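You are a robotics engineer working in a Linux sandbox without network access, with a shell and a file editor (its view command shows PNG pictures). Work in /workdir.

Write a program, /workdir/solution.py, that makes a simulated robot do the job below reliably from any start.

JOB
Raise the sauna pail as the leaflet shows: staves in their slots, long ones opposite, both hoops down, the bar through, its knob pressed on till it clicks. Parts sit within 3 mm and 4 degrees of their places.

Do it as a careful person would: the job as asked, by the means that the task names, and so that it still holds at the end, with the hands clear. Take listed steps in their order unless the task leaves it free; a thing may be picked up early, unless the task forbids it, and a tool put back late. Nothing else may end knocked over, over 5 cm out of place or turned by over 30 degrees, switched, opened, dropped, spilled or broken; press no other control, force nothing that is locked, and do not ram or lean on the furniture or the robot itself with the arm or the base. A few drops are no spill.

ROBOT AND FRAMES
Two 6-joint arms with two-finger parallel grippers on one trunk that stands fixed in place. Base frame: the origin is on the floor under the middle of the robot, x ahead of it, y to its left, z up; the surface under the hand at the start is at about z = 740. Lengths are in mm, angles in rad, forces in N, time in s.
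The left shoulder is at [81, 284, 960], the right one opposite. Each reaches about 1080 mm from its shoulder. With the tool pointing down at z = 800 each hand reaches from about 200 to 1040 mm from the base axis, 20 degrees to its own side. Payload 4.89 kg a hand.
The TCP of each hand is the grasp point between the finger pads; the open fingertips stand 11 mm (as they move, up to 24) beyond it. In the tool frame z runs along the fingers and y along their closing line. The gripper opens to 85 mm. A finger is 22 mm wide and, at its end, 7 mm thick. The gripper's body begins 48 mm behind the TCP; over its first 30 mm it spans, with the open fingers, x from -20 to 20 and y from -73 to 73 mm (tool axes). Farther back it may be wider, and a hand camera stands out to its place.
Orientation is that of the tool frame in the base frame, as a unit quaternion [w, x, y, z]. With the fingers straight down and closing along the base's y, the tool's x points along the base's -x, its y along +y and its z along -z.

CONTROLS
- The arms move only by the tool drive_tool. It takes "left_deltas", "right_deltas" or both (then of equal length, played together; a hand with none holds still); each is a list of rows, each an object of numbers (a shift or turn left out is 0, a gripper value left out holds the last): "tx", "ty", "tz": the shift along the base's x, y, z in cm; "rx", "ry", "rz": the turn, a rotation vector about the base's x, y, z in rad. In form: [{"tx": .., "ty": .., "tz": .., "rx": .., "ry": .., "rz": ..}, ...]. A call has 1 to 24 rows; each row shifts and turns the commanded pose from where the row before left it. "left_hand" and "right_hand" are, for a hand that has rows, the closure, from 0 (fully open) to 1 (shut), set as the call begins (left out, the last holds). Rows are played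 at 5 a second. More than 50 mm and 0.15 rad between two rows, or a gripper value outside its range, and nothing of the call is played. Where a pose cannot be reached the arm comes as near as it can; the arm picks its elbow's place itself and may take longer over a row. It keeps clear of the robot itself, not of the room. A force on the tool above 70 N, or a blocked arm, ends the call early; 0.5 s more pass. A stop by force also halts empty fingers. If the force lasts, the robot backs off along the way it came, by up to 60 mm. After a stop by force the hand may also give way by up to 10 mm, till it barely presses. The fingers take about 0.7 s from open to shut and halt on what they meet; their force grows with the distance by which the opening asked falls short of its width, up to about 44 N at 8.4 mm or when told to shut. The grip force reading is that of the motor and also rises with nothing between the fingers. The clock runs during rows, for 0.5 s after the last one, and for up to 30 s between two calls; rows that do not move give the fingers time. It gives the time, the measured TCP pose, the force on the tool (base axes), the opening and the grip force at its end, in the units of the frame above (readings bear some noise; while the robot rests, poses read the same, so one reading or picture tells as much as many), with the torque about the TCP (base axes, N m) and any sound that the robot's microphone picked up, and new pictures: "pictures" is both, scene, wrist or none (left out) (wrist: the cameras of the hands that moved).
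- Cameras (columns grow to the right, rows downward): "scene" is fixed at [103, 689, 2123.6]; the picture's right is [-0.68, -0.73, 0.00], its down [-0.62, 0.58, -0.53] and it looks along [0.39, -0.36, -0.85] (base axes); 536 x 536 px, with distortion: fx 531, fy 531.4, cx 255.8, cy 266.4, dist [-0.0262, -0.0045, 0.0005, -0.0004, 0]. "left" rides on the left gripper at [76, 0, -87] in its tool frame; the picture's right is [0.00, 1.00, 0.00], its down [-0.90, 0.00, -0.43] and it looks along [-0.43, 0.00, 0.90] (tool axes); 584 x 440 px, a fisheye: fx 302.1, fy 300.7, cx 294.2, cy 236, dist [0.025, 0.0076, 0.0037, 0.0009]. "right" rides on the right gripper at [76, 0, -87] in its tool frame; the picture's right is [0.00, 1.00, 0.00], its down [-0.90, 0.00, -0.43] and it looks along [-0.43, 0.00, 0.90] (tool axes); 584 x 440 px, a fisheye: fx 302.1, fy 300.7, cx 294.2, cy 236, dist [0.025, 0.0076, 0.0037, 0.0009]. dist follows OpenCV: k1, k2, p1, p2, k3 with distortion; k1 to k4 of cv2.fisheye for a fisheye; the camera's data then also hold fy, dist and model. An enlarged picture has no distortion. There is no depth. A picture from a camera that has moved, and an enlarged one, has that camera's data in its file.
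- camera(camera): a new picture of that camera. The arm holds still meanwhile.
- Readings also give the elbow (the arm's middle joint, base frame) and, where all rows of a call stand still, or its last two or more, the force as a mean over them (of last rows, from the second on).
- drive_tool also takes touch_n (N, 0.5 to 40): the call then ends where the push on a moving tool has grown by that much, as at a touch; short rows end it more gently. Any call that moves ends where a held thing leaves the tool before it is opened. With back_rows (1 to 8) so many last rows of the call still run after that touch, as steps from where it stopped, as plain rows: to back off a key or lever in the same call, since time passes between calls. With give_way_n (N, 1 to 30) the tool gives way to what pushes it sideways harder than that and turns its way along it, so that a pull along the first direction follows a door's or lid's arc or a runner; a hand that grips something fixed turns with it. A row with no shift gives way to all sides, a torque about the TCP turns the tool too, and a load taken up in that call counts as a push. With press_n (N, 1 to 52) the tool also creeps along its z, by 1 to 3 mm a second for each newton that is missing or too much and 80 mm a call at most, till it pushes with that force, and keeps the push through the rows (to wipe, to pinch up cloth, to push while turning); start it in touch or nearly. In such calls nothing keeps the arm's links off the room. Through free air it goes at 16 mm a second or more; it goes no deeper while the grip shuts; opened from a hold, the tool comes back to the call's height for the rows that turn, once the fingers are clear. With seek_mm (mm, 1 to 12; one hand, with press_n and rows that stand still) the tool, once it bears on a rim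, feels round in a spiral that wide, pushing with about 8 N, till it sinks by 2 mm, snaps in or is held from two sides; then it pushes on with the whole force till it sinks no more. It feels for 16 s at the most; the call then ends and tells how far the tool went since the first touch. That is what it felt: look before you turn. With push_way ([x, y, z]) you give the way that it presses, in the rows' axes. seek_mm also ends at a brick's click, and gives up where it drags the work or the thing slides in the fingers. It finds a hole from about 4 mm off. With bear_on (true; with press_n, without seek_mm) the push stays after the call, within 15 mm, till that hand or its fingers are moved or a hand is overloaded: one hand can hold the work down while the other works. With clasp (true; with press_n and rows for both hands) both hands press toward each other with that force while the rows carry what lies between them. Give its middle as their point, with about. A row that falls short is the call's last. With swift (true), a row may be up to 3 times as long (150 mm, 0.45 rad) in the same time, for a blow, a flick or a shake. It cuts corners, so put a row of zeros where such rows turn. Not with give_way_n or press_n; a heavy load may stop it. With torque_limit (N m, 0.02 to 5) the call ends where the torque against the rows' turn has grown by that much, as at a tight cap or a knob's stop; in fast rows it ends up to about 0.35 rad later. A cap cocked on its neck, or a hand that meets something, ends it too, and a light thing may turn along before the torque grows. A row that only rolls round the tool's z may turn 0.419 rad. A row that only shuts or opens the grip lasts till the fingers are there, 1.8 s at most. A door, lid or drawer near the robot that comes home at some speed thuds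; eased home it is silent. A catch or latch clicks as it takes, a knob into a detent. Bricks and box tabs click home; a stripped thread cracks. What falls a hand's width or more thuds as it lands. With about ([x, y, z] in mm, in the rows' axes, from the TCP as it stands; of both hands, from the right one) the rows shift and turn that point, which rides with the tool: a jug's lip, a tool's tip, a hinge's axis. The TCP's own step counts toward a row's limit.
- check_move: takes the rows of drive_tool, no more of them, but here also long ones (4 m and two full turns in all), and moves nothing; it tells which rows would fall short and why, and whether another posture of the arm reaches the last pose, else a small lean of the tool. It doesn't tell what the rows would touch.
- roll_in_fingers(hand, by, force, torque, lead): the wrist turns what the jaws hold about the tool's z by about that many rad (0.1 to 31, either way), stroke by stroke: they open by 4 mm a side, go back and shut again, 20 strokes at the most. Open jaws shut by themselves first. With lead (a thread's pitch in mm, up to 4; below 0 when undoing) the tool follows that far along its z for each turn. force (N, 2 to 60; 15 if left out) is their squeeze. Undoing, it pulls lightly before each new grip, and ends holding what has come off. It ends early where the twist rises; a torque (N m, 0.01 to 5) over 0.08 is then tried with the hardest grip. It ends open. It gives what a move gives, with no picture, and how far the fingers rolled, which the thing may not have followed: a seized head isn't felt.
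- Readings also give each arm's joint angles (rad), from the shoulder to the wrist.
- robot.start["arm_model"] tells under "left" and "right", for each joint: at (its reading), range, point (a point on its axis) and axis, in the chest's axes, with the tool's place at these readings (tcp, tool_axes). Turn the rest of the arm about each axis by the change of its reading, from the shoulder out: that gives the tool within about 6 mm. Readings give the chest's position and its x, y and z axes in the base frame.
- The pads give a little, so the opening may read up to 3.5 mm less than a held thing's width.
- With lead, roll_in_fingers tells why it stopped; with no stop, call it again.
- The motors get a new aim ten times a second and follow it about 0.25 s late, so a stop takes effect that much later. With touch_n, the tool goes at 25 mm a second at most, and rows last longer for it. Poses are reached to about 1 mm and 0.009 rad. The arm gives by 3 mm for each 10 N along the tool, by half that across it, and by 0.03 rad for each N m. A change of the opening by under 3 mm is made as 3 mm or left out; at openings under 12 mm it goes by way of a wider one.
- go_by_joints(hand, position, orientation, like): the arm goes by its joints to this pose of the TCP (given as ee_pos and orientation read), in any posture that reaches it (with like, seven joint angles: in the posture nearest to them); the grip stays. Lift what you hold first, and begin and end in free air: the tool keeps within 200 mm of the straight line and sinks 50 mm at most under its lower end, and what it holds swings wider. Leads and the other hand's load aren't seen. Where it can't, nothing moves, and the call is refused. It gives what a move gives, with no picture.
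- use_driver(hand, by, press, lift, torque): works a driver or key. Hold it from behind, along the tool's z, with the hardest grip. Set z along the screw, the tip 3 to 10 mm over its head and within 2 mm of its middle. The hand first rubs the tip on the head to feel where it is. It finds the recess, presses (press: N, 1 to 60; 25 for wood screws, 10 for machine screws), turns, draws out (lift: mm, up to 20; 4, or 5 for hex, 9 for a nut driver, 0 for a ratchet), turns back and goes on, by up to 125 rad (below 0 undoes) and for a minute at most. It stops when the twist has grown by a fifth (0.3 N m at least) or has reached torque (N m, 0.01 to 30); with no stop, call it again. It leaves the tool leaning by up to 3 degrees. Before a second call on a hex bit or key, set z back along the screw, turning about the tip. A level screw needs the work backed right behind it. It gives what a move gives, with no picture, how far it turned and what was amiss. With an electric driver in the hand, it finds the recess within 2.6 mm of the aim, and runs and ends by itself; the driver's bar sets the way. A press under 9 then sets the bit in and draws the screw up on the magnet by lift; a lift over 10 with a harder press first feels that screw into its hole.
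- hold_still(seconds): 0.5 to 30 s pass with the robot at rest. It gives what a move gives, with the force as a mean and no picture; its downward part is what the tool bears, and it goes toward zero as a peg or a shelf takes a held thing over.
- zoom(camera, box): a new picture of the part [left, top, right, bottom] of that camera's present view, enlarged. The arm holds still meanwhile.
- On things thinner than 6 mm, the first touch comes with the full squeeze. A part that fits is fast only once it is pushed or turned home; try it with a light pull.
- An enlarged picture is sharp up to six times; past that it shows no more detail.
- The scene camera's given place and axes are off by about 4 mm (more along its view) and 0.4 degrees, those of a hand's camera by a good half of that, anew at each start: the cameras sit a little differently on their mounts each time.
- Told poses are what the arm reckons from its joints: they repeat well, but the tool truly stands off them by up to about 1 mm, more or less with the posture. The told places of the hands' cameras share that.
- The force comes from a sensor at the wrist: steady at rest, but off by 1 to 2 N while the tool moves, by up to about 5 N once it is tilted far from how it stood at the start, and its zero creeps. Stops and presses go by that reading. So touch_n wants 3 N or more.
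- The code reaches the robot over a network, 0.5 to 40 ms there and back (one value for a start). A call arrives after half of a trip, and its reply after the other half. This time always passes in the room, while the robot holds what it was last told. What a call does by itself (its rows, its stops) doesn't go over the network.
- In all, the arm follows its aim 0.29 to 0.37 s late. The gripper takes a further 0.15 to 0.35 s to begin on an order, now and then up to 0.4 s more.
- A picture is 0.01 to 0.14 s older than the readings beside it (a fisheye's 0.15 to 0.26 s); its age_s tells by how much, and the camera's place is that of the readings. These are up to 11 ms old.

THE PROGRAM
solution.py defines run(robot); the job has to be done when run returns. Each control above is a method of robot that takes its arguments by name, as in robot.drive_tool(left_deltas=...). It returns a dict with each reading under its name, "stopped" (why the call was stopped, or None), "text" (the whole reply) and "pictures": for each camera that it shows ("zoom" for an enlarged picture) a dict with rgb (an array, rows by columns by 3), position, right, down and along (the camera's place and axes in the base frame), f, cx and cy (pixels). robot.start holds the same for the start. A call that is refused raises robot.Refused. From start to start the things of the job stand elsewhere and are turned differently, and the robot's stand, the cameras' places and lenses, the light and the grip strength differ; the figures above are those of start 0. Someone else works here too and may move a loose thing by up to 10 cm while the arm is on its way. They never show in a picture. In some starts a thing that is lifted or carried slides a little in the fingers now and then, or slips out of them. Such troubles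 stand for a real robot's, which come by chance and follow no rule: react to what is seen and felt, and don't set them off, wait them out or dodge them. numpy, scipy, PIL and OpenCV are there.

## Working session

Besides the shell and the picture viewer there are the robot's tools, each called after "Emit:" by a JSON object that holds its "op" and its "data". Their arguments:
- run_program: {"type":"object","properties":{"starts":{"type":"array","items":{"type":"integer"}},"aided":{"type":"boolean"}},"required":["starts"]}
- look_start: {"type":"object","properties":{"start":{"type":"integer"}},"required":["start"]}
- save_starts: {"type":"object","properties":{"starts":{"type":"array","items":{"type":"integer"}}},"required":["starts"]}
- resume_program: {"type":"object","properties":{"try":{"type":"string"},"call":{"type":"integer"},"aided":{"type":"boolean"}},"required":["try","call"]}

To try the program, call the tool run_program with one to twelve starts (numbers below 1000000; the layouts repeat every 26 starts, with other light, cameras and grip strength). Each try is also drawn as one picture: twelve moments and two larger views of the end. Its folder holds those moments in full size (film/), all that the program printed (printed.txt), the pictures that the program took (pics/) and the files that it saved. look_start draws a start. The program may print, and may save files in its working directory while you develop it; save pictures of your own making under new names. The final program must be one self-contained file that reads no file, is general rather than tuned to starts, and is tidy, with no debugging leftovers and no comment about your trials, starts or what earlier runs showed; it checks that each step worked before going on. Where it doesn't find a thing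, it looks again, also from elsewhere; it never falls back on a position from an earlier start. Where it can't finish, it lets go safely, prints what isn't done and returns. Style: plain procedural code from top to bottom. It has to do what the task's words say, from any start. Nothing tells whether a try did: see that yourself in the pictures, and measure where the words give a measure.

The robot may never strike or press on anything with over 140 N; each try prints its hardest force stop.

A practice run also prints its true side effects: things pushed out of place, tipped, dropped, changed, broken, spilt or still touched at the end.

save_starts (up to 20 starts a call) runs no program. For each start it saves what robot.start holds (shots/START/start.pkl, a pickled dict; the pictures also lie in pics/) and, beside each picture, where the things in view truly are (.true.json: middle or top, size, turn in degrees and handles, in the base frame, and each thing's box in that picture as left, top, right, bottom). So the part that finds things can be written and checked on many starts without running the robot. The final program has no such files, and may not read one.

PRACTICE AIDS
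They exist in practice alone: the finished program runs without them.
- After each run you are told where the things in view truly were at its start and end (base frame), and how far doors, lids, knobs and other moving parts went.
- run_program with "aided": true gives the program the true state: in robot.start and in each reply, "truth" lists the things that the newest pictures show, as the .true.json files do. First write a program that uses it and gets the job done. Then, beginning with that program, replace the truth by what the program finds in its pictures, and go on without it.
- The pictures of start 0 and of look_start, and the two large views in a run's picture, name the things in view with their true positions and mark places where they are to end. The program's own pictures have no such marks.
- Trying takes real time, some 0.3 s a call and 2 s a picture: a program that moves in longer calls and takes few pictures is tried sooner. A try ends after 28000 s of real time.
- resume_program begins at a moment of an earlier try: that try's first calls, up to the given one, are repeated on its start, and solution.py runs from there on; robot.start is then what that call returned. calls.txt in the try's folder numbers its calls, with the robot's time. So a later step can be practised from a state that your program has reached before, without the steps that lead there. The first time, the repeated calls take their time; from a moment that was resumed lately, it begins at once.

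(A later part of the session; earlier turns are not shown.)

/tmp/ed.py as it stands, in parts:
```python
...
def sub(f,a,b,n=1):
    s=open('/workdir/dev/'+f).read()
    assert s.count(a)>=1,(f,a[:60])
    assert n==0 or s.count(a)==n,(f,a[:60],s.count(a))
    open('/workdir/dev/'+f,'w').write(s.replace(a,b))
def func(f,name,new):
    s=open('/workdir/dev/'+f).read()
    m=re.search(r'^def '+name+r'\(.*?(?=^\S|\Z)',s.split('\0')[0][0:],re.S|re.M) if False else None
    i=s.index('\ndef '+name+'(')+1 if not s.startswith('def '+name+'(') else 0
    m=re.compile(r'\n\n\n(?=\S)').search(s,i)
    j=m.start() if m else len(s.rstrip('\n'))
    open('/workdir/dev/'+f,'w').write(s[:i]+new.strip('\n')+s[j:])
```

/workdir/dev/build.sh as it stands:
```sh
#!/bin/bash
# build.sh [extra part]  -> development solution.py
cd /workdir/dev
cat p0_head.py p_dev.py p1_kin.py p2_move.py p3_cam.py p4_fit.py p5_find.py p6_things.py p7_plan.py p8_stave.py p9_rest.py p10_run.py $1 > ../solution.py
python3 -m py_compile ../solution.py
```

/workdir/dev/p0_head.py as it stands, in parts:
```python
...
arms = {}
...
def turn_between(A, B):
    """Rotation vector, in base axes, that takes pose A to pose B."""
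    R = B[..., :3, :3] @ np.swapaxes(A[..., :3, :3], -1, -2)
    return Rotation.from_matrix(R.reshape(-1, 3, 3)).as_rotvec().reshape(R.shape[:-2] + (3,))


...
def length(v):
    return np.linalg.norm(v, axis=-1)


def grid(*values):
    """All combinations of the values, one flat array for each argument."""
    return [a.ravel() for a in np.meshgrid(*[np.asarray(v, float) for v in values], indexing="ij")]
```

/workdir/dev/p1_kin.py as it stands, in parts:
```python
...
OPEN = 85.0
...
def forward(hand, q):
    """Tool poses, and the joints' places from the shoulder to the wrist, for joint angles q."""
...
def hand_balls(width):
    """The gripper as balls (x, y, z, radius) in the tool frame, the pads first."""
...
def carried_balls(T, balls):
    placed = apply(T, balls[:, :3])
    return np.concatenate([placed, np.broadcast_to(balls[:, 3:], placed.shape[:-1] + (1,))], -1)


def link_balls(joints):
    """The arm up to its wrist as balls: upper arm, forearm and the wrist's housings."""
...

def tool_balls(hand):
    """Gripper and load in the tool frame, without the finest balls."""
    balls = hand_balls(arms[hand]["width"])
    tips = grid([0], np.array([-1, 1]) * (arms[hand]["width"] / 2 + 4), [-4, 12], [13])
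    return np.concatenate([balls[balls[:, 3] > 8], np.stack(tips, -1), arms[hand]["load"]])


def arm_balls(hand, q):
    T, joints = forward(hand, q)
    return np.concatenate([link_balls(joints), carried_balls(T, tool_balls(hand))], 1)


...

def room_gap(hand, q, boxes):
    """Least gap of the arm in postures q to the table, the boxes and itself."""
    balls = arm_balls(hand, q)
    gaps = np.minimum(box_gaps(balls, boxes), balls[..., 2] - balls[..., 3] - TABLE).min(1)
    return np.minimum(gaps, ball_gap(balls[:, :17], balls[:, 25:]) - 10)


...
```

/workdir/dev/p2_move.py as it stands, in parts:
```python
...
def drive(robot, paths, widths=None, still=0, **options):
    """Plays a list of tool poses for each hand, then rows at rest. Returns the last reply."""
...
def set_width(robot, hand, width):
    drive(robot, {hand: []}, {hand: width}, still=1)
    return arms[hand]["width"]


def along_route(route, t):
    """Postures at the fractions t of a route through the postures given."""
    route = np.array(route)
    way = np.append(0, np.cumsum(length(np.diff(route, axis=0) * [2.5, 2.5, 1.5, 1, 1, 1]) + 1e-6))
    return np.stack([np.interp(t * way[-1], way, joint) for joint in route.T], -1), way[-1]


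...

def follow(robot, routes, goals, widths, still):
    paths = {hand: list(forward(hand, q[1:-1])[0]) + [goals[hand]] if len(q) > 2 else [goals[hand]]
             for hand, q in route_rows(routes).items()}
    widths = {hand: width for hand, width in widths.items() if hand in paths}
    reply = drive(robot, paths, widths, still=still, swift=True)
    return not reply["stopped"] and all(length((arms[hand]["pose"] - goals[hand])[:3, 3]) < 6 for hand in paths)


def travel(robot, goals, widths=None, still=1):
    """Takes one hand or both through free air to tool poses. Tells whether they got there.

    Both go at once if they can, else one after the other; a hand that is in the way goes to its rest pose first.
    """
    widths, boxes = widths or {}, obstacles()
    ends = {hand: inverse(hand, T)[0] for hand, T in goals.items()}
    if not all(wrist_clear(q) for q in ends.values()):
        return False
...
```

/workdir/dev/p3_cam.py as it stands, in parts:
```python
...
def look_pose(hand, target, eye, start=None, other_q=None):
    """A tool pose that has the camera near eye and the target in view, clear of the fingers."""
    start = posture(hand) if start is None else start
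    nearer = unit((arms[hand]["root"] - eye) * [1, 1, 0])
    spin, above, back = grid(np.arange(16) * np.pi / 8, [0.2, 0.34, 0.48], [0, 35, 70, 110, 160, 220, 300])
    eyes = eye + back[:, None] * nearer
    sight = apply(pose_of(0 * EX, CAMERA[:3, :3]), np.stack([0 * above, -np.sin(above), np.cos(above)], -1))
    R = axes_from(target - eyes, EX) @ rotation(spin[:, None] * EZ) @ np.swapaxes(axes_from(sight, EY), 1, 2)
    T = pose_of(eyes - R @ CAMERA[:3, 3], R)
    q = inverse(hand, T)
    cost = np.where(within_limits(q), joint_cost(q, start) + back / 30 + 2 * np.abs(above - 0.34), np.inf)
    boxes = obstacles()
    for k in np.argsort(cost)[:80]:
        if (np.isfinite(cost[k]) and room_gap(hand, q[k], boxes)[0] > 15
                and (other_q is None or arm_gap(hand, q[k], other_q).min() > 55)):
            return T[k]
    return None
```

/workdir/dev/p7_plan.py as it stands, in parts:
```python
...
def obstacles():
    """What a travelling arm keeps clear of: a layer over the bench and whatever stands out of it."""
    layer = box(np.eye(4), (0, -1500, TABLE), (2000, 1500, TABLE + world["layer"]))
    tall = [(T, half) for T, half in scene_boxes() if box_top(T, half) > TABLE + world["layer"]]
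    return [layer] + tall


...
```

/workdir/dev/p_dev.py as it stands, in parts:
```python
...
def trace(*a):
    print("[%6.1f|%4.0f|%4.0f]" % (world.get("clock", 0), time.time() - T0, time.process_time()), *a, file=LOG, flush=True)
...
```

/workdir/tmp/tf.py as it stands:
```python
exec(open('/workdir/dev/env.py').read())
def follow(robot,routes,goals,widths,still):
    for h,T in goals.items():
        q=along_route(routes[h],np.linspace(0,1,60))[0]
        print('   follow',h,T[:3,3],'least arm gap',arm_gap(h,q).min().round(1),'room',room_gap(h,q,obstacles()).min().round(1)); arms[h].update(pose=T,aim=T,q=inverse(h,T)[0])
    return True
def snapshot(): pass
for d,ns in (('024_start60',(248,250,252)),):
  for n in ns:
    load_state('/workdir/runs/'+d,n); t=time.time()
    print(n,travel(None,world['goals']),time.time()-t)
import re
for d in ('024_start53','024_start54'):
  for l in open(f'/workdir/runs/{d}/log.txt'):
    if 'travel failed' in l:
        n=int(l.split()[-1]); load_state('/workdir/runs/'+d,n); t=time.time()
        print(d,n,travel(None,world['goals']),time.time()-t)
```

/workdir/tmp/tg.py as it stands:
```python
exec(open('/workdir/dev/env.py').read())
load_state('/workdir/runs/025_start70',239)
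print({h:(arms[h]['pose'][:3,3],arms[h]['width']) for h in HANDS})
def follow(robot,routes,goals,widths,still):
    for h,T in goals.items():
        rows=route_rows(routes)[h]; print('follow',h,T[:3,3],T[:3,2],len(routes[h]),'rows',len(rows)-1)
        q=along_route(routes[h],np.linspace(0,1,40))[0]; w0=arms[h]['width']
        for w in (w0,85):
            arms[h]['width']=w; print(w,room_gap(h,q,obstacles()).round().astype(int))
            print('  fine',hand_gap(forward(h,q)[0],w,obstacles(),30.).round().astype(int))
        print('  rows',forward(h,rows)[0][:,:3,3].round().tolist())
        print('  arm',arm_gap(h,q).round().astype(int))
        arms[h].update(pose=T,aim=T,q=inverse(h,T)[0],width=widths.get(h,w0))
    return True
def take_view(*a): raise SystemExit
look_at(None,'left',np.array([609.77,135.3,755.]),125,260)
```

```bash
cd /workdir; sed -n 271,530p dev/p9_rest.py; cat dev/p10_run.py
```

```text
    fits = [fit_model(MODELS["bar"], T, views, (6, 3, 1.8, 1.0), -0.7, (6, 6, 6, 0.05, 0.05, 0.001), EARS) for T in guesses]
    bar, grade = max(fits, key=lambda fit: fit[1])
    trace("   bar views", views[0].get("n"), round(grade, 2), "head", bar[:3, 3], "tip", apply(bar, BAR_LENGTH * EZ))  #DEV
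    return grade, bar


def sight_tip(robot, k):
    """Looks closely at a hole and the held bar's tip. Gives the hole in the pail's frame and from the tip."""
    base, eyes = world["bases"]["left"], [("right", (-210, -17, 60)), ("right", (-25, -17, 215))]
    world["from above"] = not world["from above"]
    points = HOLES[k] + np.stack(grid([-25, 25], [-40, 75], [-28, 33]), -1)
    views = view_pail(robot, points, eyes[::-1] if world["from above"] else eyes)
    require_hold("left")
    guess = invert(base) @ held_pose("left")
    fits = [fit_model(TIP, guess @ turned(sag * guess[0, :3]), views, (4, 2.5, 1.5, 1.0), -0.7, (1.5, 1.5, 2, 0.03, 0.03, 0.001), EARS)
            for sag in 0.025 * np.arange(-3, 6)]
    bar, grade = max(fits, key=lambda fit: fit[1])
    trace("   tip views", views[0]["n"], round(grade, 2), apply(bar, BAR_LENGTH * EZ) - HOLES[k], "moved in hand", (apply(bar, [[0, 0, 0], [0, 0, BAR_LENGTH]]) - apply(guess, [[0, 0, 0], [0, 0, BAR_LENGTH]])).ravel())  #DEV
    if grade < 0.45:
        raise Trouble("the bar wasn't seen clearly")
    hold("left", "bar", invert(arms["left"]["pose"]) @ base @ bar, arms["left"]["held"]["width"])
    hole = spot_hole(views, k, bar)
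    return hole, hole - apply(bar, BAR_LENGTH * EZ)


def guide_bar(robot, holes, tip_y):
    """Brings the held bar, by the readings, in line with the holes and its tip to this y of the pail's frame."""
    base, way = world["bases"]["left"], unit(holes[1] - holes[0])
    head = holes[0] + way * ((tip_y - holes[0, 1]) / way[1] - BAR_LENGTH)
    for gain in (1.0, 0.7, 0.6, 0.5):
        bar = invert(base) @ held_pose("left")
        change = invert(bar) @ pose_of(head, axes_from(way, bar[:3, 1]))
        ends = np.array([[0, 0, 0], [0, 0, BAR_LENGTH]])
        misses = apply(change, ends) - ends
        trace("      guide", tip_y, misses.ravel(), arms["left"]["force"])  #DEV
        if length(misses[:, :2]).max() < 0.8 and abs(misses[0, 2]) < 2:
            return
        change = pose_of(gain * change[:3, 3], rotation(gain * turn_between(np.eye(4), change)))
        if reach_down(robot, "left", base @ bar @ change @ invert(base @ bar) @ arms["left"]["aim"], 6.0) > 4:
            raise Trouble("the bar met something")
        require_hold("left")


def push_bar(robot, tip_y):
    """Moves the held bar along its length till its tip is at this y of the pail's frame."""
    way = apply(invert(world["bases"]["left"]) @ held_pose("left"), BAR_LENGTH * EZ)[1] - tip_y
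    left = reach_down(robot, "left", pose_of(way * held_pose("left")[:3, 2]) @ arms["left"]["aim"], 4.0)
    trace("      push", round(way, 1), "left", left, arms["left"]["force"])  #DEV
    require_hold("left")


def pass_hole(robot, k, holes):
    """Gets the bar's tip through the first or the second hole, whose place in holes is brought up to date."""
    before = HOLES[k, 1] + 14
    for aside in 1.8 * np.array([(0, 0, 0), (0, 0, 0), (0, 0, 1), (0, 0, -1), (1, 0, 0), (-1, 0, 0)]):
        guide_bar(robot, holes, before)
        for _ in range(3):
            holes[k], off = sight_tip(robot, k)
            if k == 1:
                bar = invert(world["bases"]["left"]) @ held_pose("left")
                holes[0] = apply(bar, apply(invert(bar), HOLES[0]) * EZ)
            guide_bar(robot, holes + np.outer(np.arange(2) >= k, aside), before)
            if length(off[::2]) < 3:
                break
        push_bar(robot, max(HOLES[k, 1] - 24, UPPER_RADIUS - BAR_LENGTH))
        _, off = sight_tip(robot, k)
        if off[1] > 0 and length(off[::2]) < 4:
            return
        push_bar(robot, before)
    raise Trouble("the bar didn't find its hole")


def bar_is_through(robot):
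    """Looks whether the bar lies through both holes, and enters it where it lies in the first."""
    views = view_bar(robot)
    grade, bar = spot_bar(views, [turned(sag * EX, HOLES[0]) @ BAR_HOME @ shift(z=-out)
                                  for sag in (0, 0.12, 0.24, -0.2) for out in range(0, 130, 10)])
    if grade < 0.5 or length(apply(invert(bar), HOLES[0])[:2]) > 6:
        world["things"].pop("bar", None)
        return False
    world["bar"], world["things"]["bar"] = bar, world["bases"]["left"] @ bar
    off = spot_hole(views, 1, bar) - apply(bar, BAR_LENGTH * EZ)
    return off[1] > 0 and length(off[::2]) < 4.5


def thread_bar(robot, name):
    """One move towards having the bar through both long staves, with its head at the left one."""
    holes = HOLES.copy()
    if world["at pail"] != name:
        _, grasp = bring(robot, name)
        go(robot, "left", thing_way(name, "left")[0] @ grasp)
        world["at pail"] = name
    elif not arms["left"]["held"]:
        if bar_is_through(robot):
            world["fitted"].append(name)
            return
        if name not in world["things"]:
            world["at pail"] = None
            raise Trouble("the bar isn't in the pail")
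        take(robot, name, world["things"][name], plan_thing(name, world["things"][name]))
        require_hold("left")
    world["things"].pop(name, None)
    arms["left"]["engaged"] = True
    for k in (0, 1):
        tip_y = apply(invert(world["bases"]["left"]) @ held_pose("left"), BAR_LENGTH * EZ)[1]
        if k == 1 or tip_y > HOLES[0, 1] - 12:
            for y in np.arange(tip_y - 45, HOLES[k, 1] + 30, -45):
                guide_bar(robot, holes, y)
            pass_hole(robot, k, holes)
    world["things"][name] = held_pose("left")
    let_go(robot, "left")
    back_off(robot, "left")


# ---------------------------------------------------------------- the knob
def clicked():
    return "snap" in world["heard"] or "click" in world["heard"]


def spot_knob(views):
    """The bar's pose in the pail's frame, and how far the knob is from home; None if it isn't on the bar."""
    grade, bar = spot_bar(views, [BAR_HOME @ shift(z=z) for z in (-12, -6, 0, 6)])
    if grade < 0.4:
        raise Trouble("the bar wasn't seen in its place")
    fits = [fit_model(MODELS["knob"], bar @ shift(z=2 * UPPER_RADIUS + out), views, (3, 1.8, 1.0), -0.7,
                      (1, 1, 3, 0.03, 0.03, 0.001), EARS) for out in (0, 4, 8)]
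    knob, grade = max(fits, key=lambda fit: fit[1])
    trace("   knob", round(grade, 2), (invert(bar) @ knob)[:3, 3])  #DEV
    return bar, (invert(bar) @ knob)[2, 3] - 2 * UPPER_RADIUS if grade > 0.5 else None


def stand_fingers(robot, hand, y, clear):
    """Stands the shut fingers on the bar's axis, coming from the hand's own side up to this y of the pail's frame."""
    side = SIDE[hand]
    T = world["bases"][hand] @ tool_on(np.array([0, y + 11 * side, HOLE_HEIGHT - 1.5]), -EZ, side * EX, 0, 7)[0]
    move(robot, {hand: shift(y=side * (clear + 12), z=55) @ T}, {hand: 0})
    go(robot, hand, shift(y=side * (clear + 12)) @ T, shift(y=side * clear) @ T)
    trimmed = trim(robot, hand, shift(y=side * clear) @ T, fingertip(0) * EZ, way=0 * EY)
    reach_down(robot, hand, trimmed @ T, 4.0)
    trace("   fingers", hand, arms[hand]["pose"][:3, 3] - T[:3, 3], arms[hand]["force"])  #DEV
    return T


def start_knob(robot, grasp):
    """Slides the held knob onto the bar's tip as far as it goes lightly, and lets go of it."""
    tip = apply(world["bar"], BAR_LENGTH * EZ) * [1, 0, 1] + (UPPER_RADIUS - BAR_LENGTH) * EY
    tip = world["bases"]["right"] @ pose_of(tip, BAR_HOME[:3, :3])
    move(robot, {"right": tip @ shift(z=35) @ grasp})
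    for aside in 2.0 * np.array([(0, 0), (1, 0), (-1, 0), (0, 1), (0, -1)]):
        reach_down(robot, "right", tip @ shift(*aside, 5) @ grasp, 3.0)
        trimmed = trim(robot, "right", tip @ shift(*aside, 5) @ grasp, invert(grasp)[:3, 3], way=EY)
        reach_down(robot, "right", trimmed @ tip @ shift(*aside, -11) @ grasp, 3.5)
        require_hold("right")
        at = (invert(tip) @ held_pose("right"))[:3, 3]
        trace("   started", aside, at, arms["right"]["force"], arms["left"]["force"])  #DEV
        if at[2] < -5.5 or clicked():
            world["at pail"] = "knob"
            world["things"]["knob"] = held_pose("right")
            let_go(robot, "right")
            back_off(robot, "right")
            return
    reach_down(robot, "right", tip @ shift(z=35) @ grasp, 3.0)
    raise Trouble("the knob didn't find the bar's tip")


def squeeze(robot, home):
    """Presses with the right hand, up to a little beyond its pose home, while the left holds its place against it."""
    rest, aims = ({hand: arms[hand][key] for hand in HANDS} for key in ("pose", "aim"))
    for _ in range(40):
        off = {hand: (arms[hand]["pose"] - rest[hand])[:3, 3] for hand in HANDS}
        force = max(arms["left"]["force"][1], -arms["right"]["force"][1])
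        beyond = (arms["right"]["pose"] - home)[1, 3] - off["left"][1]
        trace("   press", round(beyond, 1), off["right"], arms["right"]["force"], "left", off["left"], arms["left"]["force"])  #DEV
        if clicked() or force > 55 or beyond > 3 + 0.15 * force:
            break
        steps = {"left": -off["left"] * [0.5, 0.9, 0.5], "right": -off["right"] * [0.5, 0, 0.5] + 1.6 * EY}
        if drive(robot, {hand: [pose_of(steps[hand]) @ arms[hand]["aim"]] for hand in HANDS})["stopped"]:
            break
    aims["right"] = shift(y=-3) @ aims["right"]
    ways = {hand: [pose_of(t * (aims[hand] - arms[hand]["aim"])[:3, 3]) @ arms[hand]["aim"] for t in np.linspace(0.2, 1, 5)] for hand in HANDS}
    drive(robot, ways)


def press_knob(robot, name):
    """One move towards having the knob home: the left hand backs the bar's head while the right presses."""
    if world["at pail"] == name:
        world["bar"], out = spot_knob(view_bar(robot))
        if out is None:
            world["at pail"] = None
            world["things"].pop(name, None)
            raise Trouble("the knob isn't on the bar")
        if out < 4 and clicked() or out < 2.5 and world["presses"] > 1:
            world["fitted"].append(name)
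            return
    else:
        _, grasp = bring(robot, name)
        snapshot()  #DEV
        if not bar_is_through(robot):
            world["things"][name] = world["taken at"] @ arms["right"]["held"]["grip"]
            set_down(robot, "right")
            world["fitted"].remove("bar")
            world["at pail"] = "bar"
            raise Trouble("the bar has left its holes")
    world["heard"] = ""
    try:
        stand_fingers(robot, "left", UPPER_RADIUS + HEAD_LENGTH + 0.5, 16 + max(0, world["bar"][1, 3] - UPPER_RADIUS))
        arms["left"]["engaged"] = True
        if arms["right"]["held"]:
            start_knob(robot, grasp)
        if not clicked():
            squeeze(robot, stand_fingers(robot, "right", -UPPER_RADIUS - KNOB_LENGTH, 14))
            world["presses"] += 1
    finally:
        arms["left"]["engaged"] = False
        ways = {hand: [shift(y=SIDE[hand] * y, z=z) @ arms[hand]["aim"] for y, z in ((8, 0), (20, 0), (20, 30), (20, 60))] for hand in HANDS}
        drive(robot, ways)


# ---------------------------------------------------------------- truing up
def set_upright(robot, k):
    """Takes the left or the right long stave by its top, which sets it upright between the pads."""
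    hand = HANDS[k]
    options = world["bases"][hand] @ EARS[k][1] @ tool_on([HOLE[0], 0, TOP["long"]], -EZ, np.array([EX, -EX]), 11, 10.5)
    costs = np.where(reaches(hand, options), joint_cost(inverse(hand, options), posture(hand)), np.inf)
    T = options[costs.argmin()]
    move(robot, {hand: shift(z=55) @ T}, {hand: 38})
    go(robot, hand, shift(z=18) @ T)
    trimmed = trim(robot, hand, shift(z=18) @ T, fingertip(11) * EZ, way=0 * EZ)
    if reach_down(robot, hand, trimmed @ T, 4.0) < 4:
        set_width(robot, hand, 0)
        trace("   upright", k, arms[hand]["width"], arms[hand]["force"], (arms[hand]["pose"] - T)[:3, 3])  #DEV
        set_width(robot, hand, 30)
    go(robot, hand, shift(z=60) @ arms[hand]["aim"], step=15.0)


def true_up(robot, name):
    """Looks whether hoops, long staves, bar and knob sit in their places, and sets right what doesn't."""
    views = view_hoops(robot)
    for hoop in HOOP_SIZES:
        grade, T = spot_hoop(hoop, views)
        if grade > 0.45 and not hoop_is_down(hoop, T):
            press_hoop(robot, hoop, T)
            return
    views = view_bar(robot)
    bar, out = spot_knob(views)
    if out is None:
        raise Trouble("the knob wasn't seen in its place")
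    leans = [length((spot_hole(views, k, bar) - HOLES[k])[:2]) for k in (0, 1)]
    if max(leans) < 2.4 and abs(bar[1, 3] - UPPER_RADIUS) < 2.2:
        world["fitted"].append(name)
        return
    for k in np.argsort(leans)[::-1]:
        if leans[k] > min(1.5, max(leans) - 0.1):
            set_upright(robot, k)


# ---------------------------------------------------------------- the job
STEPS = {"wide": fit_hoop, "narrow": fit_hoop, "bar": thread_bar, "knob": press_knob, "pail": true_up}


def finish_pail(robot):
    """Makes the moves of the first step that isn't done, and recovers from trouble, till all are done."""
    troubles = {name: 0 for name in STEPS}
    for _ in range(80):
        name = next((name for name in STEPS if name not in world["fitted"]), None)
        if name is None:
            return
        trace("===", name, "calls", world["calls"])  #DEV
        snapshot()  #DEV
        world["troubles"] = troubles[name]
        try:
            if world["base in doubt"] and not any(arms[hand]["engaged"] for hand in HANDS):
                look_at_base(robot)
            STEPS[name](robot, name)
        except Trouble as trouble:
            trace("TROUBLE", trouble)  #DEV
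            world["troubles"] = troubles[name] = troubles[name] + 1
            if troubles[name] > 8:
                raise
            recover(robot)
        if name in world["fitted"]:
            world.update({"bumps": [], "doubts": [], "base in doubt": name == "narrow"})
    raise Trouble("the %s didn't come to sit in its place" % NAMES[name])


def withdraw(robot):
    """Empties the hands and takes them clear of the work."""
    if holder() and has_stave_by_end(holder()):
        with contextlib.suppress(Trouble, robot.Refused):
            hand_over(robot, holder(), None)
    for hand in HANDS:
        if holds(hand):
            set_down(robot, hand)
        forget_load(hand)
    if "base" in world:
        travel(robot, {hand: rest_pose(hand) for hand in HANDS}, {hand: OPEN for hand in HANDS})


def run(robot):
    try:
        get_ready(robot)
        raise_staves(robot)
        finish_pail(robot)
        print("The pail is raised.")
    except (Trouble, robot.Refused) as trouble:
        missing = ["%d staves" % (SLOTS - len(world["placed"]))] * (len(world["placed"]) < SLOTS)
        missing += [NAMES[name] for name in STEPS if name not in world["fitted"]]
        print("Stopped, as %s. Not done: %s." % (trouble, ", ".join(missing)))
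    withdraw(robot)
    trace("END", world["calls"])  #DEV
```

```bash
cd /workdir; cat dev/ed.py; cat > tmp/edit10.py <<'EOF'
import sys; sys.path.insert(0,'/workdir/dev')
from ed import sub, func
func('p1_kin.py','tool_balls','''def tool_balls(hand, width=None):
    """Gripper and load in the tool frame, without the finest balls; the opening is the present one unless given."""
    width = arms[hand]["width"] if width is None else width
    balls, tips = hand_balls(width), grid([0], np.array([-1, 1]) * (width / 2 + 4), [-4, 12], [13])
    return np.concatenate([balls[balls[:, 3] > 8], np.stack(tips, -1), arms[hand]["load"]])
''')
func('p1_kin.py','arm_balls','''def arm_balls(hand, q, width=None):
    T, joints = forward(hand, q)
    return np.concatenate([link_balls(joints), carried_balls(T, tool_balls(hand, width))], 1)
''')
sub('p1_kin.py','def room_gap(hand, q, boxes):','def room_gap(hand, q, boxes, width=None):')
sub('p1_kin.py','''    balls = arm_balls(hand, q)
    gaps =''','''    balls = arm_balls(hand, q, width)
    gaps =''')
sub('p3_cam.py','room_gap(hand, q[k], boxes)[0] > 15','room_gap(hand, q[k], boxes, OPEN)[0] > 15')
sub('p3_cam.py','"""A tool pose that has the camera near eye and the target in view, clear of the fingers."""','"""A tool pose that has the camera near eye and the target in view, clear of the open fingers."""')
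func('p2_move.py','route_rows','''def eased(start, end, count):
    """Postures from start to end in so many steps, which are shorter near both."""
    t = np.linspace(0, 1, count + 1)[:, None]
    return start + (0.5 * t + 0.25 * (1 - np.cos(np.pi * t))) * (end - start)


def rows_needed(hand, start, end):
    """How many rows the arm takes between two postures; it goes more slowly with a load."""
    step, turn = (50, 0.17) if len(arms[hand]["load"]) else (100, 0.33)
    for count in itertools.count(1):
        q = eased(start, end, count)
        T = forward(hand, q)[0]
        if (length(np.diff(T[:, :3, 3], axis=0)).max() < step and np.abs(np.diff(q, axis=0)).max() < turn
                and length(turn_between(T[:-1], T[1:])).max() < turn):
            return count


def route_rows(routes):
    """The routes as equally many postures, one for each row, with a row at rest in each corner."""
    legs = {hand: list(zip(route, route[1:])) for hand, route in routes.items()}
    counts = {hand: np.array([rows_needed(hand, *leg) for leg in legs[hand]]) for hand in routes}
    total = max((some + 1).sum() for some in counts.values())
    for some in counts.values():
        some[some.argmax()] += total - (some + 1).sum()
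    return {hand: np.concatenate([eased(*leg, count) for leg, count in zip(legs[hand], counts[hand])]) for hand in routes}
''')
func('p2_move.py','follow','''def follow(robot, routes, goals, widths, still):
    """Plays the routes. Fingers take their new opening on the way if there is room all along, else at its end."""
    paths = {hand: list(forward(hand, q[:-1])[0][1:]) + [goals[hand]] for hand, q in route_rows(routes).items()}
    early, late = {}, {}
    for hand in [hand for hand in routes if hand in widths]:
        q = along_route(routes[hand], np.linspace(0, 1, 30))[0]
        tight = abs(widths[hand] - arms[hand]["width"]) > 3 and room_gap(hand, q, obstacles(), widths[hand]).min() < 12
        (late if tight else early)[hand] = widths[hand]
    reply = drive(robot, paths, early, still=still, swift=True)
    if reply["stopped"] or any(length((arms[hand]["pose"] - goals[hand])[:3, 3]) > 6 for hand in paths):
        return False
    for hand, width in late.items():
        trace("   late width", hand, width)  #DEV
        set_width(robot, hand, width)
    return True
''')
EOF
python3 tmp/edit10.py && dev/build.sh && python3 tmp/tg.py; python3 tmp/tf.py
```

```text
import re
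def sub(f,a,b,n=1):
    s=open('/workdir/dev/'+f).read()
    assert s.count(a)>=1,(f,a[:60])
    assert n==0 or s.count(a)==n,(f,a[:60],s.count(a))
    open('/workdir/dev/'+f,'w').write(s.replace(a,b))
def func(f,name,new):
    s=open('/workdir/dev/'+f).read()
    m=re.search(r'^def '+name+r'\(.*?(?=^\S|\Z)',s.split('\0')[0][0:],re.S|re.M) if False else None
    i=s.index('\ndef '+name+'(')+1 if not s.startswith('def '+name+'(') else 0
    m=re.compile(r'\n\n\n(?=\S)').search(s,i)
    j=m.start() if m else len(s.rstrip('\n'))
    open('/workdir/dev/'+f,'w').write(s[:i]+new.strip('\n')+s[j:])
{'left': (array([741.1,  75.2, 962.2]), 22.4), 'right': (array([ 619. ,    0.1, 1015.8]), 85.1)}
follow right [ 540.  -479.9 1040. ] [-0. -0. -1.] 2 rows 10
85.1 [30 30 30 30 30 30 30 30 30 30 30 30 30 30 30 30 30 30 30 30 30 30 30 30 30 30 30 30 30 30 30 30 30 30 30 30 30 30 30 30]
  fine [30 30 30 30 30 30 30 30 30 30 30 30 30 30 30 30 30 30 30 30 30 30 30 30 30 30 30 30 30 30 30 30 30 30 30 30 30 30 30 30]
85 [30 30 30 30 30 30 30 30 30 30 30 30 30 30 30 30 30 30 30 30 30 30 30 30 30 30 30 30 30 30 30 30 30 30 30 30 30 30 30 30]
  fine [30 30 30 30 30 30 30 30 30 30 30 30 30 30 30 30 30 30 30 30 30 30 30 30 30 30 30 30 30 30 30 30 30 30 30 30 30 30 30 30]
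  rows [[619.0, 1.0, 1016.0], [639.0, -30.0, 1014.0], [661.0, -73.0, 1012.0], [679.0, -129.0, 1009.0], [687.0, -195.0, 1007.0], [682.0, -263.0, 1007.0], [662.0, -328.0, 1010.0], [632.0, -385.0, 1016.0], [598.0, -429.0, 1024.0], [566.0, -460.0, 1033.0], [540.0, -480.0, 1040.0]]
  arm [ 51  50  43  41  45  53  65  77  90 105 121 137 153 170 186 203 213 224 235 246 257 268 280 291 302 313 325 336 347 357 367 377 387 396 396 396 396 396 396 396]
follow left [666.51  69.55 929.97] [-0.05  0.35 -0.93] 4 rows 7
22.4 [ 6  7 10 15 21 28 30 30 30 30 30 30 30 30 30 30 30 30 30 30 30 30 30 30 30 30 30 30 30 30 30 30 30 30 30 30 26 19 16 13]
  fine [ 8  7 11 16 21 28 30 30 30 30 30 30 30 30 30 30 30 30 30 30 30 30 30 30 30 30 30 30 30 30 30 30 30 30 30 30 25 21 18 15]
85 [30 30 30 30 30 30 30 30 30 30 30 30 30 30 30 30 30 30 30 30 30 30 30 30 30 30 30 30 30 30 30 30 30 30 30 30 30 30 28 23]
  fine [30 30 30 30 30 30 30 30 30 30 30 30 30 30 30 30 30 30 30 30 30 30 30 30 30 30 30 30 30 30 30 30 30 30 30 30 30 30 30 27]
  rows [[742.0, 75.0, 961.0], [696.0, 82.0, 1018.0], [648.0, 92.0, 1071.0], [648.0, 92.0, 1071.0], [627.0, 70.0, 1070.0], [627.0, 70.0, 1070.0], [650.0, 67.0, 1000.0], [667.0, 70.0, 930.0]]
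  arm [396 395 394 393 392 391 390 389 388 387 386 385 384 383 383 383 382 382 381 379 377 375 374 372 370 368 366 364 363 362 362 361 361 360 360 360 360 360 360 360]
   follow left [ 540.  460. 1040.] least arm gap 24.2 room 30.0
   follow right [845.82  98.44 876.21] least arm gap 358.6 room 15.2
248 True 1.4165711402893066
   follow right [ 540. -500. 1040.] least arm gap 25.2 room 16.7
   follow left [ 866.75  196.4  1055.05] least arm gap 360.2 room 19.1
250 True 1.7101168632507324
   follow left [ 540.  460. 1040.] least arm gap 24.2 room 30.0
   follow right [ 540. -500. 1040.] least arm gap 358.6 room 16.7
252 True 2.528383731842041
   follow right [ 719.97 -379.86  913.95] least arm gap 440.1 room 30.0
   follow left [ 636.38 -350.66  983.68] least arm gap -0.7 room 30.0
024_start53 1061 True 0.04903006553649902
   follow left [ 703.09 -173.11 1069.23] least arm gap 42.7 room 30.0
   follow left [ 540.    459.77 1040.  ] least arm gap 42.7 room 23.4
   follow right [ 632.22 -349.87  981.07] least arm gap 296.8 room 30.0
   follow left [ 703.09 -173.11 1069.23] least arm gap 151.9 room 23.4
024_start54 225 True 0.6508388519287109
   follow left [ 703.09 -173.11 1069.23] least arm gap 42.7 room 30.0
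   follow left [ 540.    459.77 1040.  ] least arm gap 42.7 room 23.4
   follow right [ 632.22 -349.87  981.07] least arm gap 296.8 room 30.0
   follow left [ 703.09 -173.11 1069.23] least arm gap 151.9 room 23.4
024_start54 230 True 0.6501903533935547
   follow left [ 703.17 -173.11 1069.58] least arm gap 63.6 room 30.0
   follow left [ 540.    459.77 1040.  ] least arm gap 63.6 room 24.4
   follow right [ 579.16 -293.91  985.46] least arm gap 296.2 room 26.2
   follow left [ 703.17 -173.11 1069.58] least arm gap 136.0 room 24.4
024_start54 258 True 0.5332818031311035
   follow left [ 702.82 -173.11 1070.42] least arm gap 64.2 room 30.0
   follow left [ 540.    459.77 1040.  ] least arm gap 64.2 room 24.4
   follow right [ 605.11 -335.28  979.31] least arm gap 296.2 room 26.2
   follow left [ 702.82 -173.11 1070.42] least arm gap 151.9 room 24.4
024_start54 318 True 0.6467792987823486
   follow left [ 702.49 -173.11 1069.83] least arm gap 24.1 room 30.0
   follow left [ 540.    459.77 1040.  ] least arm gap 24.1 room 20.8
   follow right [ 605.11 -335.28  979.31] least arm gap 289.9 room 30.0
   follow left [ 702.49 -173.11 1069.83] least arm gap 151.6 room 24.1
024_start54 380 True 0.6816220283508301
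```

```bash
cd /workdir; cat dev/p4_fit.py; sed -n 1,200p dev/p5_find.py
```

```text
# ---------------------------------------------------------------- fitting edges to pictures
def edge_hits(view, points, tangents, reach, sign=0):
    """Looks across model edges, up to reach pixels, for the picture's edges.

    Gives the pixels found, the edges' normals and a weight for each. A sign up to 1 favours edges that
    get redder towards their normal, as light wood does; one down to -1 those that get less green, as dark wood does.
    """
    uv = project(view, points)
    along = unit(project(view, points + 0.5 * tangents) - uv)
    normal = np.stack([-along[:, 1], along[:, 0]], -1)
    spacing = max(1.0, reach / 14)
    offsets = spacing * np.arange(-int(reach / spacing) - 2, int(reach / spacing) + 3)
    spots = (uv[:, None, None] + offsets[None, :, None, None] * normal[:, None, None]
             + np.array([-3, -1, 1, 3])[None, None, :, None] * along[:, None, None])
    colours = sample(view["rgb"], spots).astype(np.float32).mean(2)
    change = (colours[:, 2:] - colours[:, :-2]) / (colours[:, 2:] + colours[:, :-2] + 60).mean(2, keepdims=True)
    sign = np.reshape(sign, (-1, 1))
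    strength = length(change) * (1 - 0.85 * np.abs(sign) * np.where(sign > 0, change[..., 0] < 0, change[..., 1] > 0))
    middle, offsets = strength[:, 1:-1], offsets[2:-2]
    peak = (middle >= strength[:, :-2]) & (middle >= strength[:, 2:]) & (middle > 0.02)
    merit = peak * np.sqrt(np.clip(middle, 0, 0.25)) * np.exp(-0.5 * (offsets / (0.7 * reach)) ** 2)
    best, rows = merit.argmax(1), np.arange(len(uv))
    before, top, after = (strength[rows, best + k] for k in range(3))
    found = uv + normal * (offsets[best] + spacing * np.clip(
        0.5 * (after - before) / np.maximum(2 * top - before - after, 1e-6), -0.5, 0.5))[:, None]
    usable = (merit[rows, best] > 0) & in_sight(view, points, found, 4)
    return found, normal, usable * np.clip(top / 0.1, 0, 1)


def solve(misses, weights, start, spread, tolerance, rounds=3):
    """Robust least squares; spread tells how far each value is expected to lie from zero."""
    x, size = start.copy(), np.minimum(spread, 1.0) * 1e-3
    for k in range(rounds):
        miss = misses(x)
        if k == 0:
            slopes = np.stack([(misses(x + step) - miss) / step.sum() for step in np.diag(size)], -1)
        w = weights / (1 + (miss / tolerance) ** 2) ** 2
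        x += np.linalg.solve(slopes.T @ (w[:, None] * slopes) + np.diag(spread ** -2.0),
                             -slopes.T @ (w * miss) - x / spread ** 2)
    return x


def nudge(x):
    """The pose change of three shifts and a rotation vector."""
    return pose_of(x[:3], rotation(x[3:6]))


def scale_of(view, point):
    """Pixels for each mm at a point."""
    d = apply(invert(camera_pose(view)), point)
    return view["focal"][0] / max(length(d) if view["model"] == "fisheye" else d[2], 20)


def outline(corners, spacing, closed=True):
    """Points and tangents along the sides of a polygon."""
    corners = np.array(corners, float)
    points, tangents = [], []
    for a, b in zip(corners if closed else corners[:-1], np.roll(corners, -1, 0)):
        count = max(1, int(round(length(b - a) / spacing)))
        points.append(a + (np.arange(count)[:, None] + 0.5) / count * (b - a))
        tangents.append(np.tile(unit(b - a), (count, 1)))
    return np.concatenate(points), np.concatenate(tangents)


def slot_frame(k):
    """Slot k in the base's frame: x points outward."""
    return turned(EZ * k * PITCH) @ shift(x=SLOT_RADIUS)


def slot_edges(frames):
    a, b = SLOT_WIDTH / 2, SLOT_LENGTH / 2
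    points, tangents = outline([(a, b, 0), (-a, b, 0), (-a, -b, 0), (a, -b, 0)], 4.5)
    return (np.concatenate([apply(T, points) for T in frames]),
            np.concatenate([tangents @ T[:3, :3].T for T in frames]))


# ---------------------------------------------------------------- the base and the cameras' mounts
def spot_base(view):
    """How clearly the view shows a ring of slots, and the ring's pose."""
    step = 2.0
    points = level_grid((400, -450), (1100, 450), TABLE + BASE_HEIGHT, step)
    red = sample(view["rgb"], project(view, points), cv2.BORDER_CONSTANT)[..., 0].astype(np.float32)
    wood = cv2.morphologyEx(red, cv2.MORPH_CLOSE, np.ones((9, 9)))
    dark = np.clip((wood - red) / (wood + 40), 0, 0.5)
    x, y = np.meshgrid(*2 * [np.arange(-46, 47) * step], indexing="ij")
    ring = np.exp(-0.5 * ((np.hypot(x, y) - SLOT_RADIUS) / 3.5) ** 2)
    wave = ring * np.exp(1j * SLOTS * np.arctan2(y, x)) / ring.sum()
    answer = cv2.filter2D(dark, -1, wave.real) + 1j * cv2.filter2D(dark, -1, wave.imag)
    best = np.unravel_index(np.abs(answer).argmax(), answer.shape)
    return np.abs(answer[best]), pose_of(points[best], rotation(EZ * np.angle(answer[best]) / SLOTS))


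def fit_mount(hand, views):
    """Fits the camera's mounting error and the base's pose to views of the slots."""
    points, tangents = slot_edges([slot_frame(k) for k in range(SLOTS)])
    spots = [spot_base(view)[1] for view in views]
    start = spots[int(np.argsort([length((T - world["base"])[:3, 3]) for T in spots])[len(spots) // 2])]
    hits = []
    for view, T in zip(views, spots):
        for reach in (2.5, 1.2, 0.6):
            scale = scale_of(view, T[:3, 3])
            found, normal, weight = edge_hits(view, apply(T, points), tangents @ T[:3, :3].T, reach * scale + 1, 1)

            def misses(x):
                return ((project(view, apply(T @ nudge(x), points)) - found) * normal).sum(1) / scale

            T = T @ nudge(solve(misses, 9 * weight, np.zeros(6), np.array([5, 5, 5, 0.02, 0.02, 0.02]), reach / 2))
        weight = weight * (np.abs(misses(np.zeros(6))) < 0.4)
        trace("slots", hand, round(weight.mean(), 2), T[:3, 3], np.abs(misses(np.zeros(6)))[weight > 0].mean())  #DEV
        if weight.mean() > 0.25 and length((T - start)[:3, 3]) < 15:
            hits.append((view, found, normal, weight, scale))
    if len(hits) < 3:
        return None

    def misses(x):
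        placed = apply(start @ nudge(x[6:]), points)
        return np.concatenate([((to_pixels(view, apply(invert(view["told"] @ nudge(x)), placed)) - found)
                                * normal).sum(1) / scale for view, found, normal, _, scale in hits])

    x, spread = np.zeros(12), np.array([2.5, 2.5, 2.5, 0.005, 0.005, 0.005, 9, 9, 0.7, 0.002, 0.002, 0.03])
    for tolerance in (20, 5, 2):
        x = solve(misses, 0.25 * np.concatenate([hit[3] for hit in hits]), x, spread, tolerance)
    world["mount"][hand] = nudge(x)
    w = np.concatenate([hit[3] for hit in hits]); trace("mount", hand, x[:3], x[3:6] * 1000, (start @ nudge(x[6:]))[:3, 3], x[9:] * 1000, "rms", np.sqrt((misses(x) ** 2 * w).sum() / w.sum()))  #DEV
    return start @ nudge(x[6:])


# ---------------------------------------------------------------- models of the parts
def solid(pieces, spacing):
    """A body of convex pieces, each given by its corners: its planes and points along its edges."""
    planes = [np.unique(ConvexHull(corners).equations.round(4), axis=0) for corners in pieces]
    edges = []
    for corners, faces in zip(pieces, planes):
        on = np.abs(corners @ faces[:, :3].T + faces[:, 3]) < 0.05
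        for a, b in itertools.combinations(range(len(faces)), 2):
            ends = corners[on[:, a] & on[:, b]]
            if len(ends) == 2:
                points, tangents = outline(ends, spacing, closed=False)
                share = length(ends[1] - ends[0]) / len(points) / spacing
                edges += [(p, t, faces[[a, b], :3], share) for p, t in zip(points, tangents)]
    points, tangents, normals, shares = map(np.array, zip(*edges))
    beside = points[:, None] + 0.3 * normals - 0.05 * unit(normals[:, ::-1] - normals)
    buried = np.any([(beside @ faces[:, :3].T + faces[:, 3] < 0.01).all(2).any(1) for faces in planes], 0)
    return {"planes": planes, "corners": np.concatenate(pieces), "points": points[~buried],
            "tangents": tangents[~buried], "normals": normals[~buried], "shares": shares[~buried]}


def stave_section(radius, z):
    """Corners of a stave's cross-section where its outer face has this radius."""
    outer = [(radius - SLOT_RADIUS, 0, z)]
    outer += [(0.9813 * radius - SLOT_RADIUS, side * (0.1953 * radius - 0.27), z) for side in (-1, 1)]
    return outer + [(-7, side * 14.77, z) for side in (-1, 1)]


def stave_model(top, spacing):
    tenon = [(a * x, b * y, z) for x, y, z in ((4, 9.75, 0), (4, 9.75, 2.5 - TENON), (2.5, 8.25, -TENON))
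             for a in (-1, 1) for b in (-1, 1)]
    lower = stave_section(91, 0) + stave_section(91, STEP)
    upper = stave_section(88, STEP) + stave_section(88, top - 8)[:3] + stave_section(83, top)
    model = solid([np.array(piece, float) for piece in (tenon, lower, upper)], spacing)
    model["shares"] *= np.where(np.abs(model["tangents"][:, 2]) < 0.9, 2, 1) * np.where(model["points"][:, 2] < 0, 1.5, 1)
    return model


def joined(parts):
    """One model of several, each given with its pose."""
    whole = {"planes": [faces @ invert(T) for model, T in parts for faces in model["planes"]],
             "shares": np.concatenate([model["shares"] for model, _ in parts])}
    for key in ("corners", "points"):
        whole[key] = np.concatenate([apply(T, model[key]) for model, T in parts])
    for key in ("tangents", "normals"):
        whole[key] = np.concatenate([model[key] @ T[:3, :3].T for model, T in parts])
    return whole


def depth_in(model, T, points):
    """How deep points lie inside the model at pose T; negative outside."""
    local = apply(invert(T), points)
    return np.max([-(local @ faces[:, :3].T + faces[:, 3]).max(-1) for faces in model["planes"]], 0)


def blocked(model, points, ways, margin=0.0):
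    """Which rays, from points along ways in the model's frame, come within the margin of it."""
    hit = np.zeros(len(points), bool)
    for faces in model["planes"]:
        rate = ways @ faces[:, :3].T + 1e-9
        t = (margin - points @ faces[:, :3].T - faces[:, 3]) / rate
        hit |= np.where(rate < 0, t, 0).max(1) < np.where(rate > 0, t, np.inf).min(1)
    return hit


def visible_edges(model, T, eye, creases=0.0):
    """Points, tangents and weights of the edges seen from eye, and which are on the outline.

    The tangents run so that the body lies towards the normals that edge_hits gives.
    """
    sight = unit(apply(invert(T), eye) - model["points"])
    facing = (model["normals"] * sight[:, None]).sum(2)
    rim = facing.min(1) <= 0
    sharp = (facing.min(1) > 0.2) & ((model["normals"][:, 0] * model["normals"][:, 1]).sum(1) < 0.9)
    k = np.flatnonzero((facing.max(1) > 0) & (rim | (sharp & (creases > 0))))
    outward = unit(model["normals"][k].sum(1))
    clear = ~blocked(model, model["points"][k] + 0.3 * outward, sight[k])
    k, outward = k[clear], outward[clear]
    tangents = model["tangents"][k]
    across = np.cross(sight[k], tangents)
    tangents = tangents * np.sign((across * outward).sum(1))[:, None]
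    weights = model["shares"][k] * length(across) * np.where(rim[k], 1, creases)
    return apply(T, model["points"][k]), tangents @ T[:3, :3].T, weights, rim[k]


def fit_model(model, T, views, reaches, sign=1, spread=(6, 6, 6, 0.1, 0.1, 0.15), covers=()):
    """Moves a model onto the edges in the views. Gives its pose and the share of its outline found.

    Edges are sought within each of the reaches in turn; covers are models with poses that may hide them.
    """
    pivot = pose_of(model.get("pivot", (model["corners"].min(0) + model["corners"].max(0)) / 2))
    for reach in reaches:
        hits, unseen = [], 0.0
        for view in views:
            eye, scale = camera_pose(view)[:3, 3], scale_of(view, (T @ pivot)[:3, 3])
            points, tangents, weights, rim = visible_edges(model, T, eye, 0.5 * (reach < 2))
            uv = project(view, points)
            shown = in_sight(view, points, uv, 5)
            for cover, pose in covers:
                shown &= ~blocked(cover, apply(invert(pose), points), (eye - points) @ pose[:3, :3], 1.0)
            unseen += weights[rim & ~shown].sum()
            if shown.sum() > 5:
                found, normal, firm = edge_hits(view, points[shown], tangents[shown], reach * scale + 1, sign * rim[shown])
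                local = apply(invert(T @ pivot), points[shown])
                hits.append((view, local, found, normal, scale, weights[shown], firm, rim[shown]))
        if not hits:
            return T, 0.0

        def misses(x):
            moved = T @ pivot @ nudge(x)
            return np.concatenate([((project(view, apply(moved, local)) - found) * normal).sum(1) / scale
                                   for view, local, found, normal, scale, *_ in hits])

        weights, firm, rim = (np.concatenate([hit[k] for hit in hits]) for k in (5, 6, 7))
        x = solve(misses, weights * firm / reach, np.zeros(6), np.array(spread, float), 0.8 * reach)
        miss, T = misses(x), T @ pivot @ nudge(x) @ invert(pivot)
    met = weights * firm / (1 + miss ** 2)
    missed = (weights - met) * np.where(rim, 1, 0.15)
    return T, met.sum() / (met.sum() + missed.sum() + 0.3 * unseen)


def showing(views, points, most=5):
    """The views that show most of these points, and from nearest."""
    shares = [in_picture(view, project(view, points), 5).mean() for view in views]
    order = sorted(range(len(views)), key=lambda k: length(camera_pose(views[k])[:3, 3] - points.mean(0)) / 400 - shares[k])
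    return [views[k] for k in order if shares[k] > 0.5][:most]


STAVES = {kind: stave_model(top, 5.0) for kind, top in TOP.items()}
ROUGH_STAVES = {kind: stave_model(top, 9.0) for kind, top in TOP.items()}
FLIPS = ((1, 1, 1), (-1, -1, 1), (1, -1, -1), (-1, 1, -1))


def stave_middle(kind):
    return np.array([0, 0, (TOP[kind] - TENON) / 2])


# ---------------------------------------------------------------- finding staves
PLAN_LEVEL, PLAN_STEP, PLAN_TURNS = TABLE + 15, 1.25, 48


def warmth(rgb):
    """Near zero on the bench's top and on paper, above 0.3 on wood."""
    rgb = rgb.astype(np.float32) + 15
    return np.log(rgb[..., 0] / rgb[..., 2])


def wood_tint(rgb):
    """The warmth, taken for that of wood where the picture is too bright to show it."""
    return np.maximum(warmth(rgb), np.float32(0.3) * (rgb[..., 0] > 250))


def plan_view(view, centre, radius):
    """The view laid flat on the bench, with the strength of its edges in 16 directions."""
    low = np.round(centre[:2]) - 5 * (radius // 5)
    points = level_grid(low, low + 10 * (radius // 5), PLAN_LEVEL, PLAN_STEP)
    uv = project(view, points)
    seen = in_sight(view, points, uv)
    blur = max(0.5, 0.45 * PLAN_STEP * scale_of(view, centre))
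    rgb = sample(cv2.GaussianBlur(view["rgb"], (0, 0), blur), uv)
    shades = np.dstack([np.log(rgb[..., 0].astype(np.float32) + 15), 0.6 * warmth(rgb)])
    slopes = [cv2.Sobel(shades, -1, dx, 1 - dx) * seen[..., None] for dx in (0, 1)]
    plan = {"view": view, "eye": camera_pose(view)[:3, 3], "low": low, "seen": seen, "rgb": rgb, "slopes": slopes}
    edges = [cv2.dilate(edge_strength(plan, k * np.pi / 8), np.ones((3, 3))) for k in range(16)]
    plan["edges"] = (100 * np.where(seen, edges, 0.45)).astype(np.uint8)
    return plan


def edge_strength(plan, angle):
    """From 0 to 1 where the plan gets lighter or warmer in this direction."""
    c, s = float(np.cos(angle)), float(np.sin(angle))
    dx, dy = plan["slopes"]
    rise = cv2.addWeighted(dx, c, dy, s, 0) - 0.8 * np.abs(cv2.addWeighted(dy, c, dx, -s, 0))
    return np.sqrt(np.clip(np.maximum(rise[..., 0], rise[..., 1]) - 0.08, 0, 1))


def plan_spots(plan, points):
    """Row and column of the plan at which points appear."""
    eye = plan["eye"]
    flat = eye[:2] + (points[..., :2] - eye[:2]) * ((eye[2] - PLAN_LEVEL) / (eye[2] - points[..., 2:]))
    return (flat - plan["low"]) / PLAN_STEP


def cells(spots, size):
    index = np.clip(np.rint(spots).astype(int), 0, size - 1)
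    return index[..., 0], index[..., 1]


def strip_maps(plan):
    """For each direction, how much the plan looks like a strip of light wood that runs this way.

    Each map is turned so that its strips run down the rows, and has a quarter of the rows.
    """
    size = len(plan["seen"])
    wood = np.clip((wood_tint(plan["rgb"]) - 0.1) / 0.15, 0, 1) * np.clip(plan["rgb"][..., 0] / np.float32(170), 0.6, 1)
    maps = []
    for angle in np.arange(PLAN_TURNS) * np.pi / PLAN_TURNS:
        layers = np.dstack([edge_strength(plan, angle + np.pi / 2), edge_strength(plan, angle - np.pi / 2), wood])
        turn = cv2.getRotationMatrix2D(2 * ((size - 1) / 2,), -np.degrees(angle), 1)
        layers = cv2.dilate(cv2.warpAffine(layers, turn, (size, size)), np.ones((1, 2)))
        layers = cv2.blur(cv2.resize(layers, (size, size // 4), interpolation=cv2.INTER_AREA), (1, 13))
```

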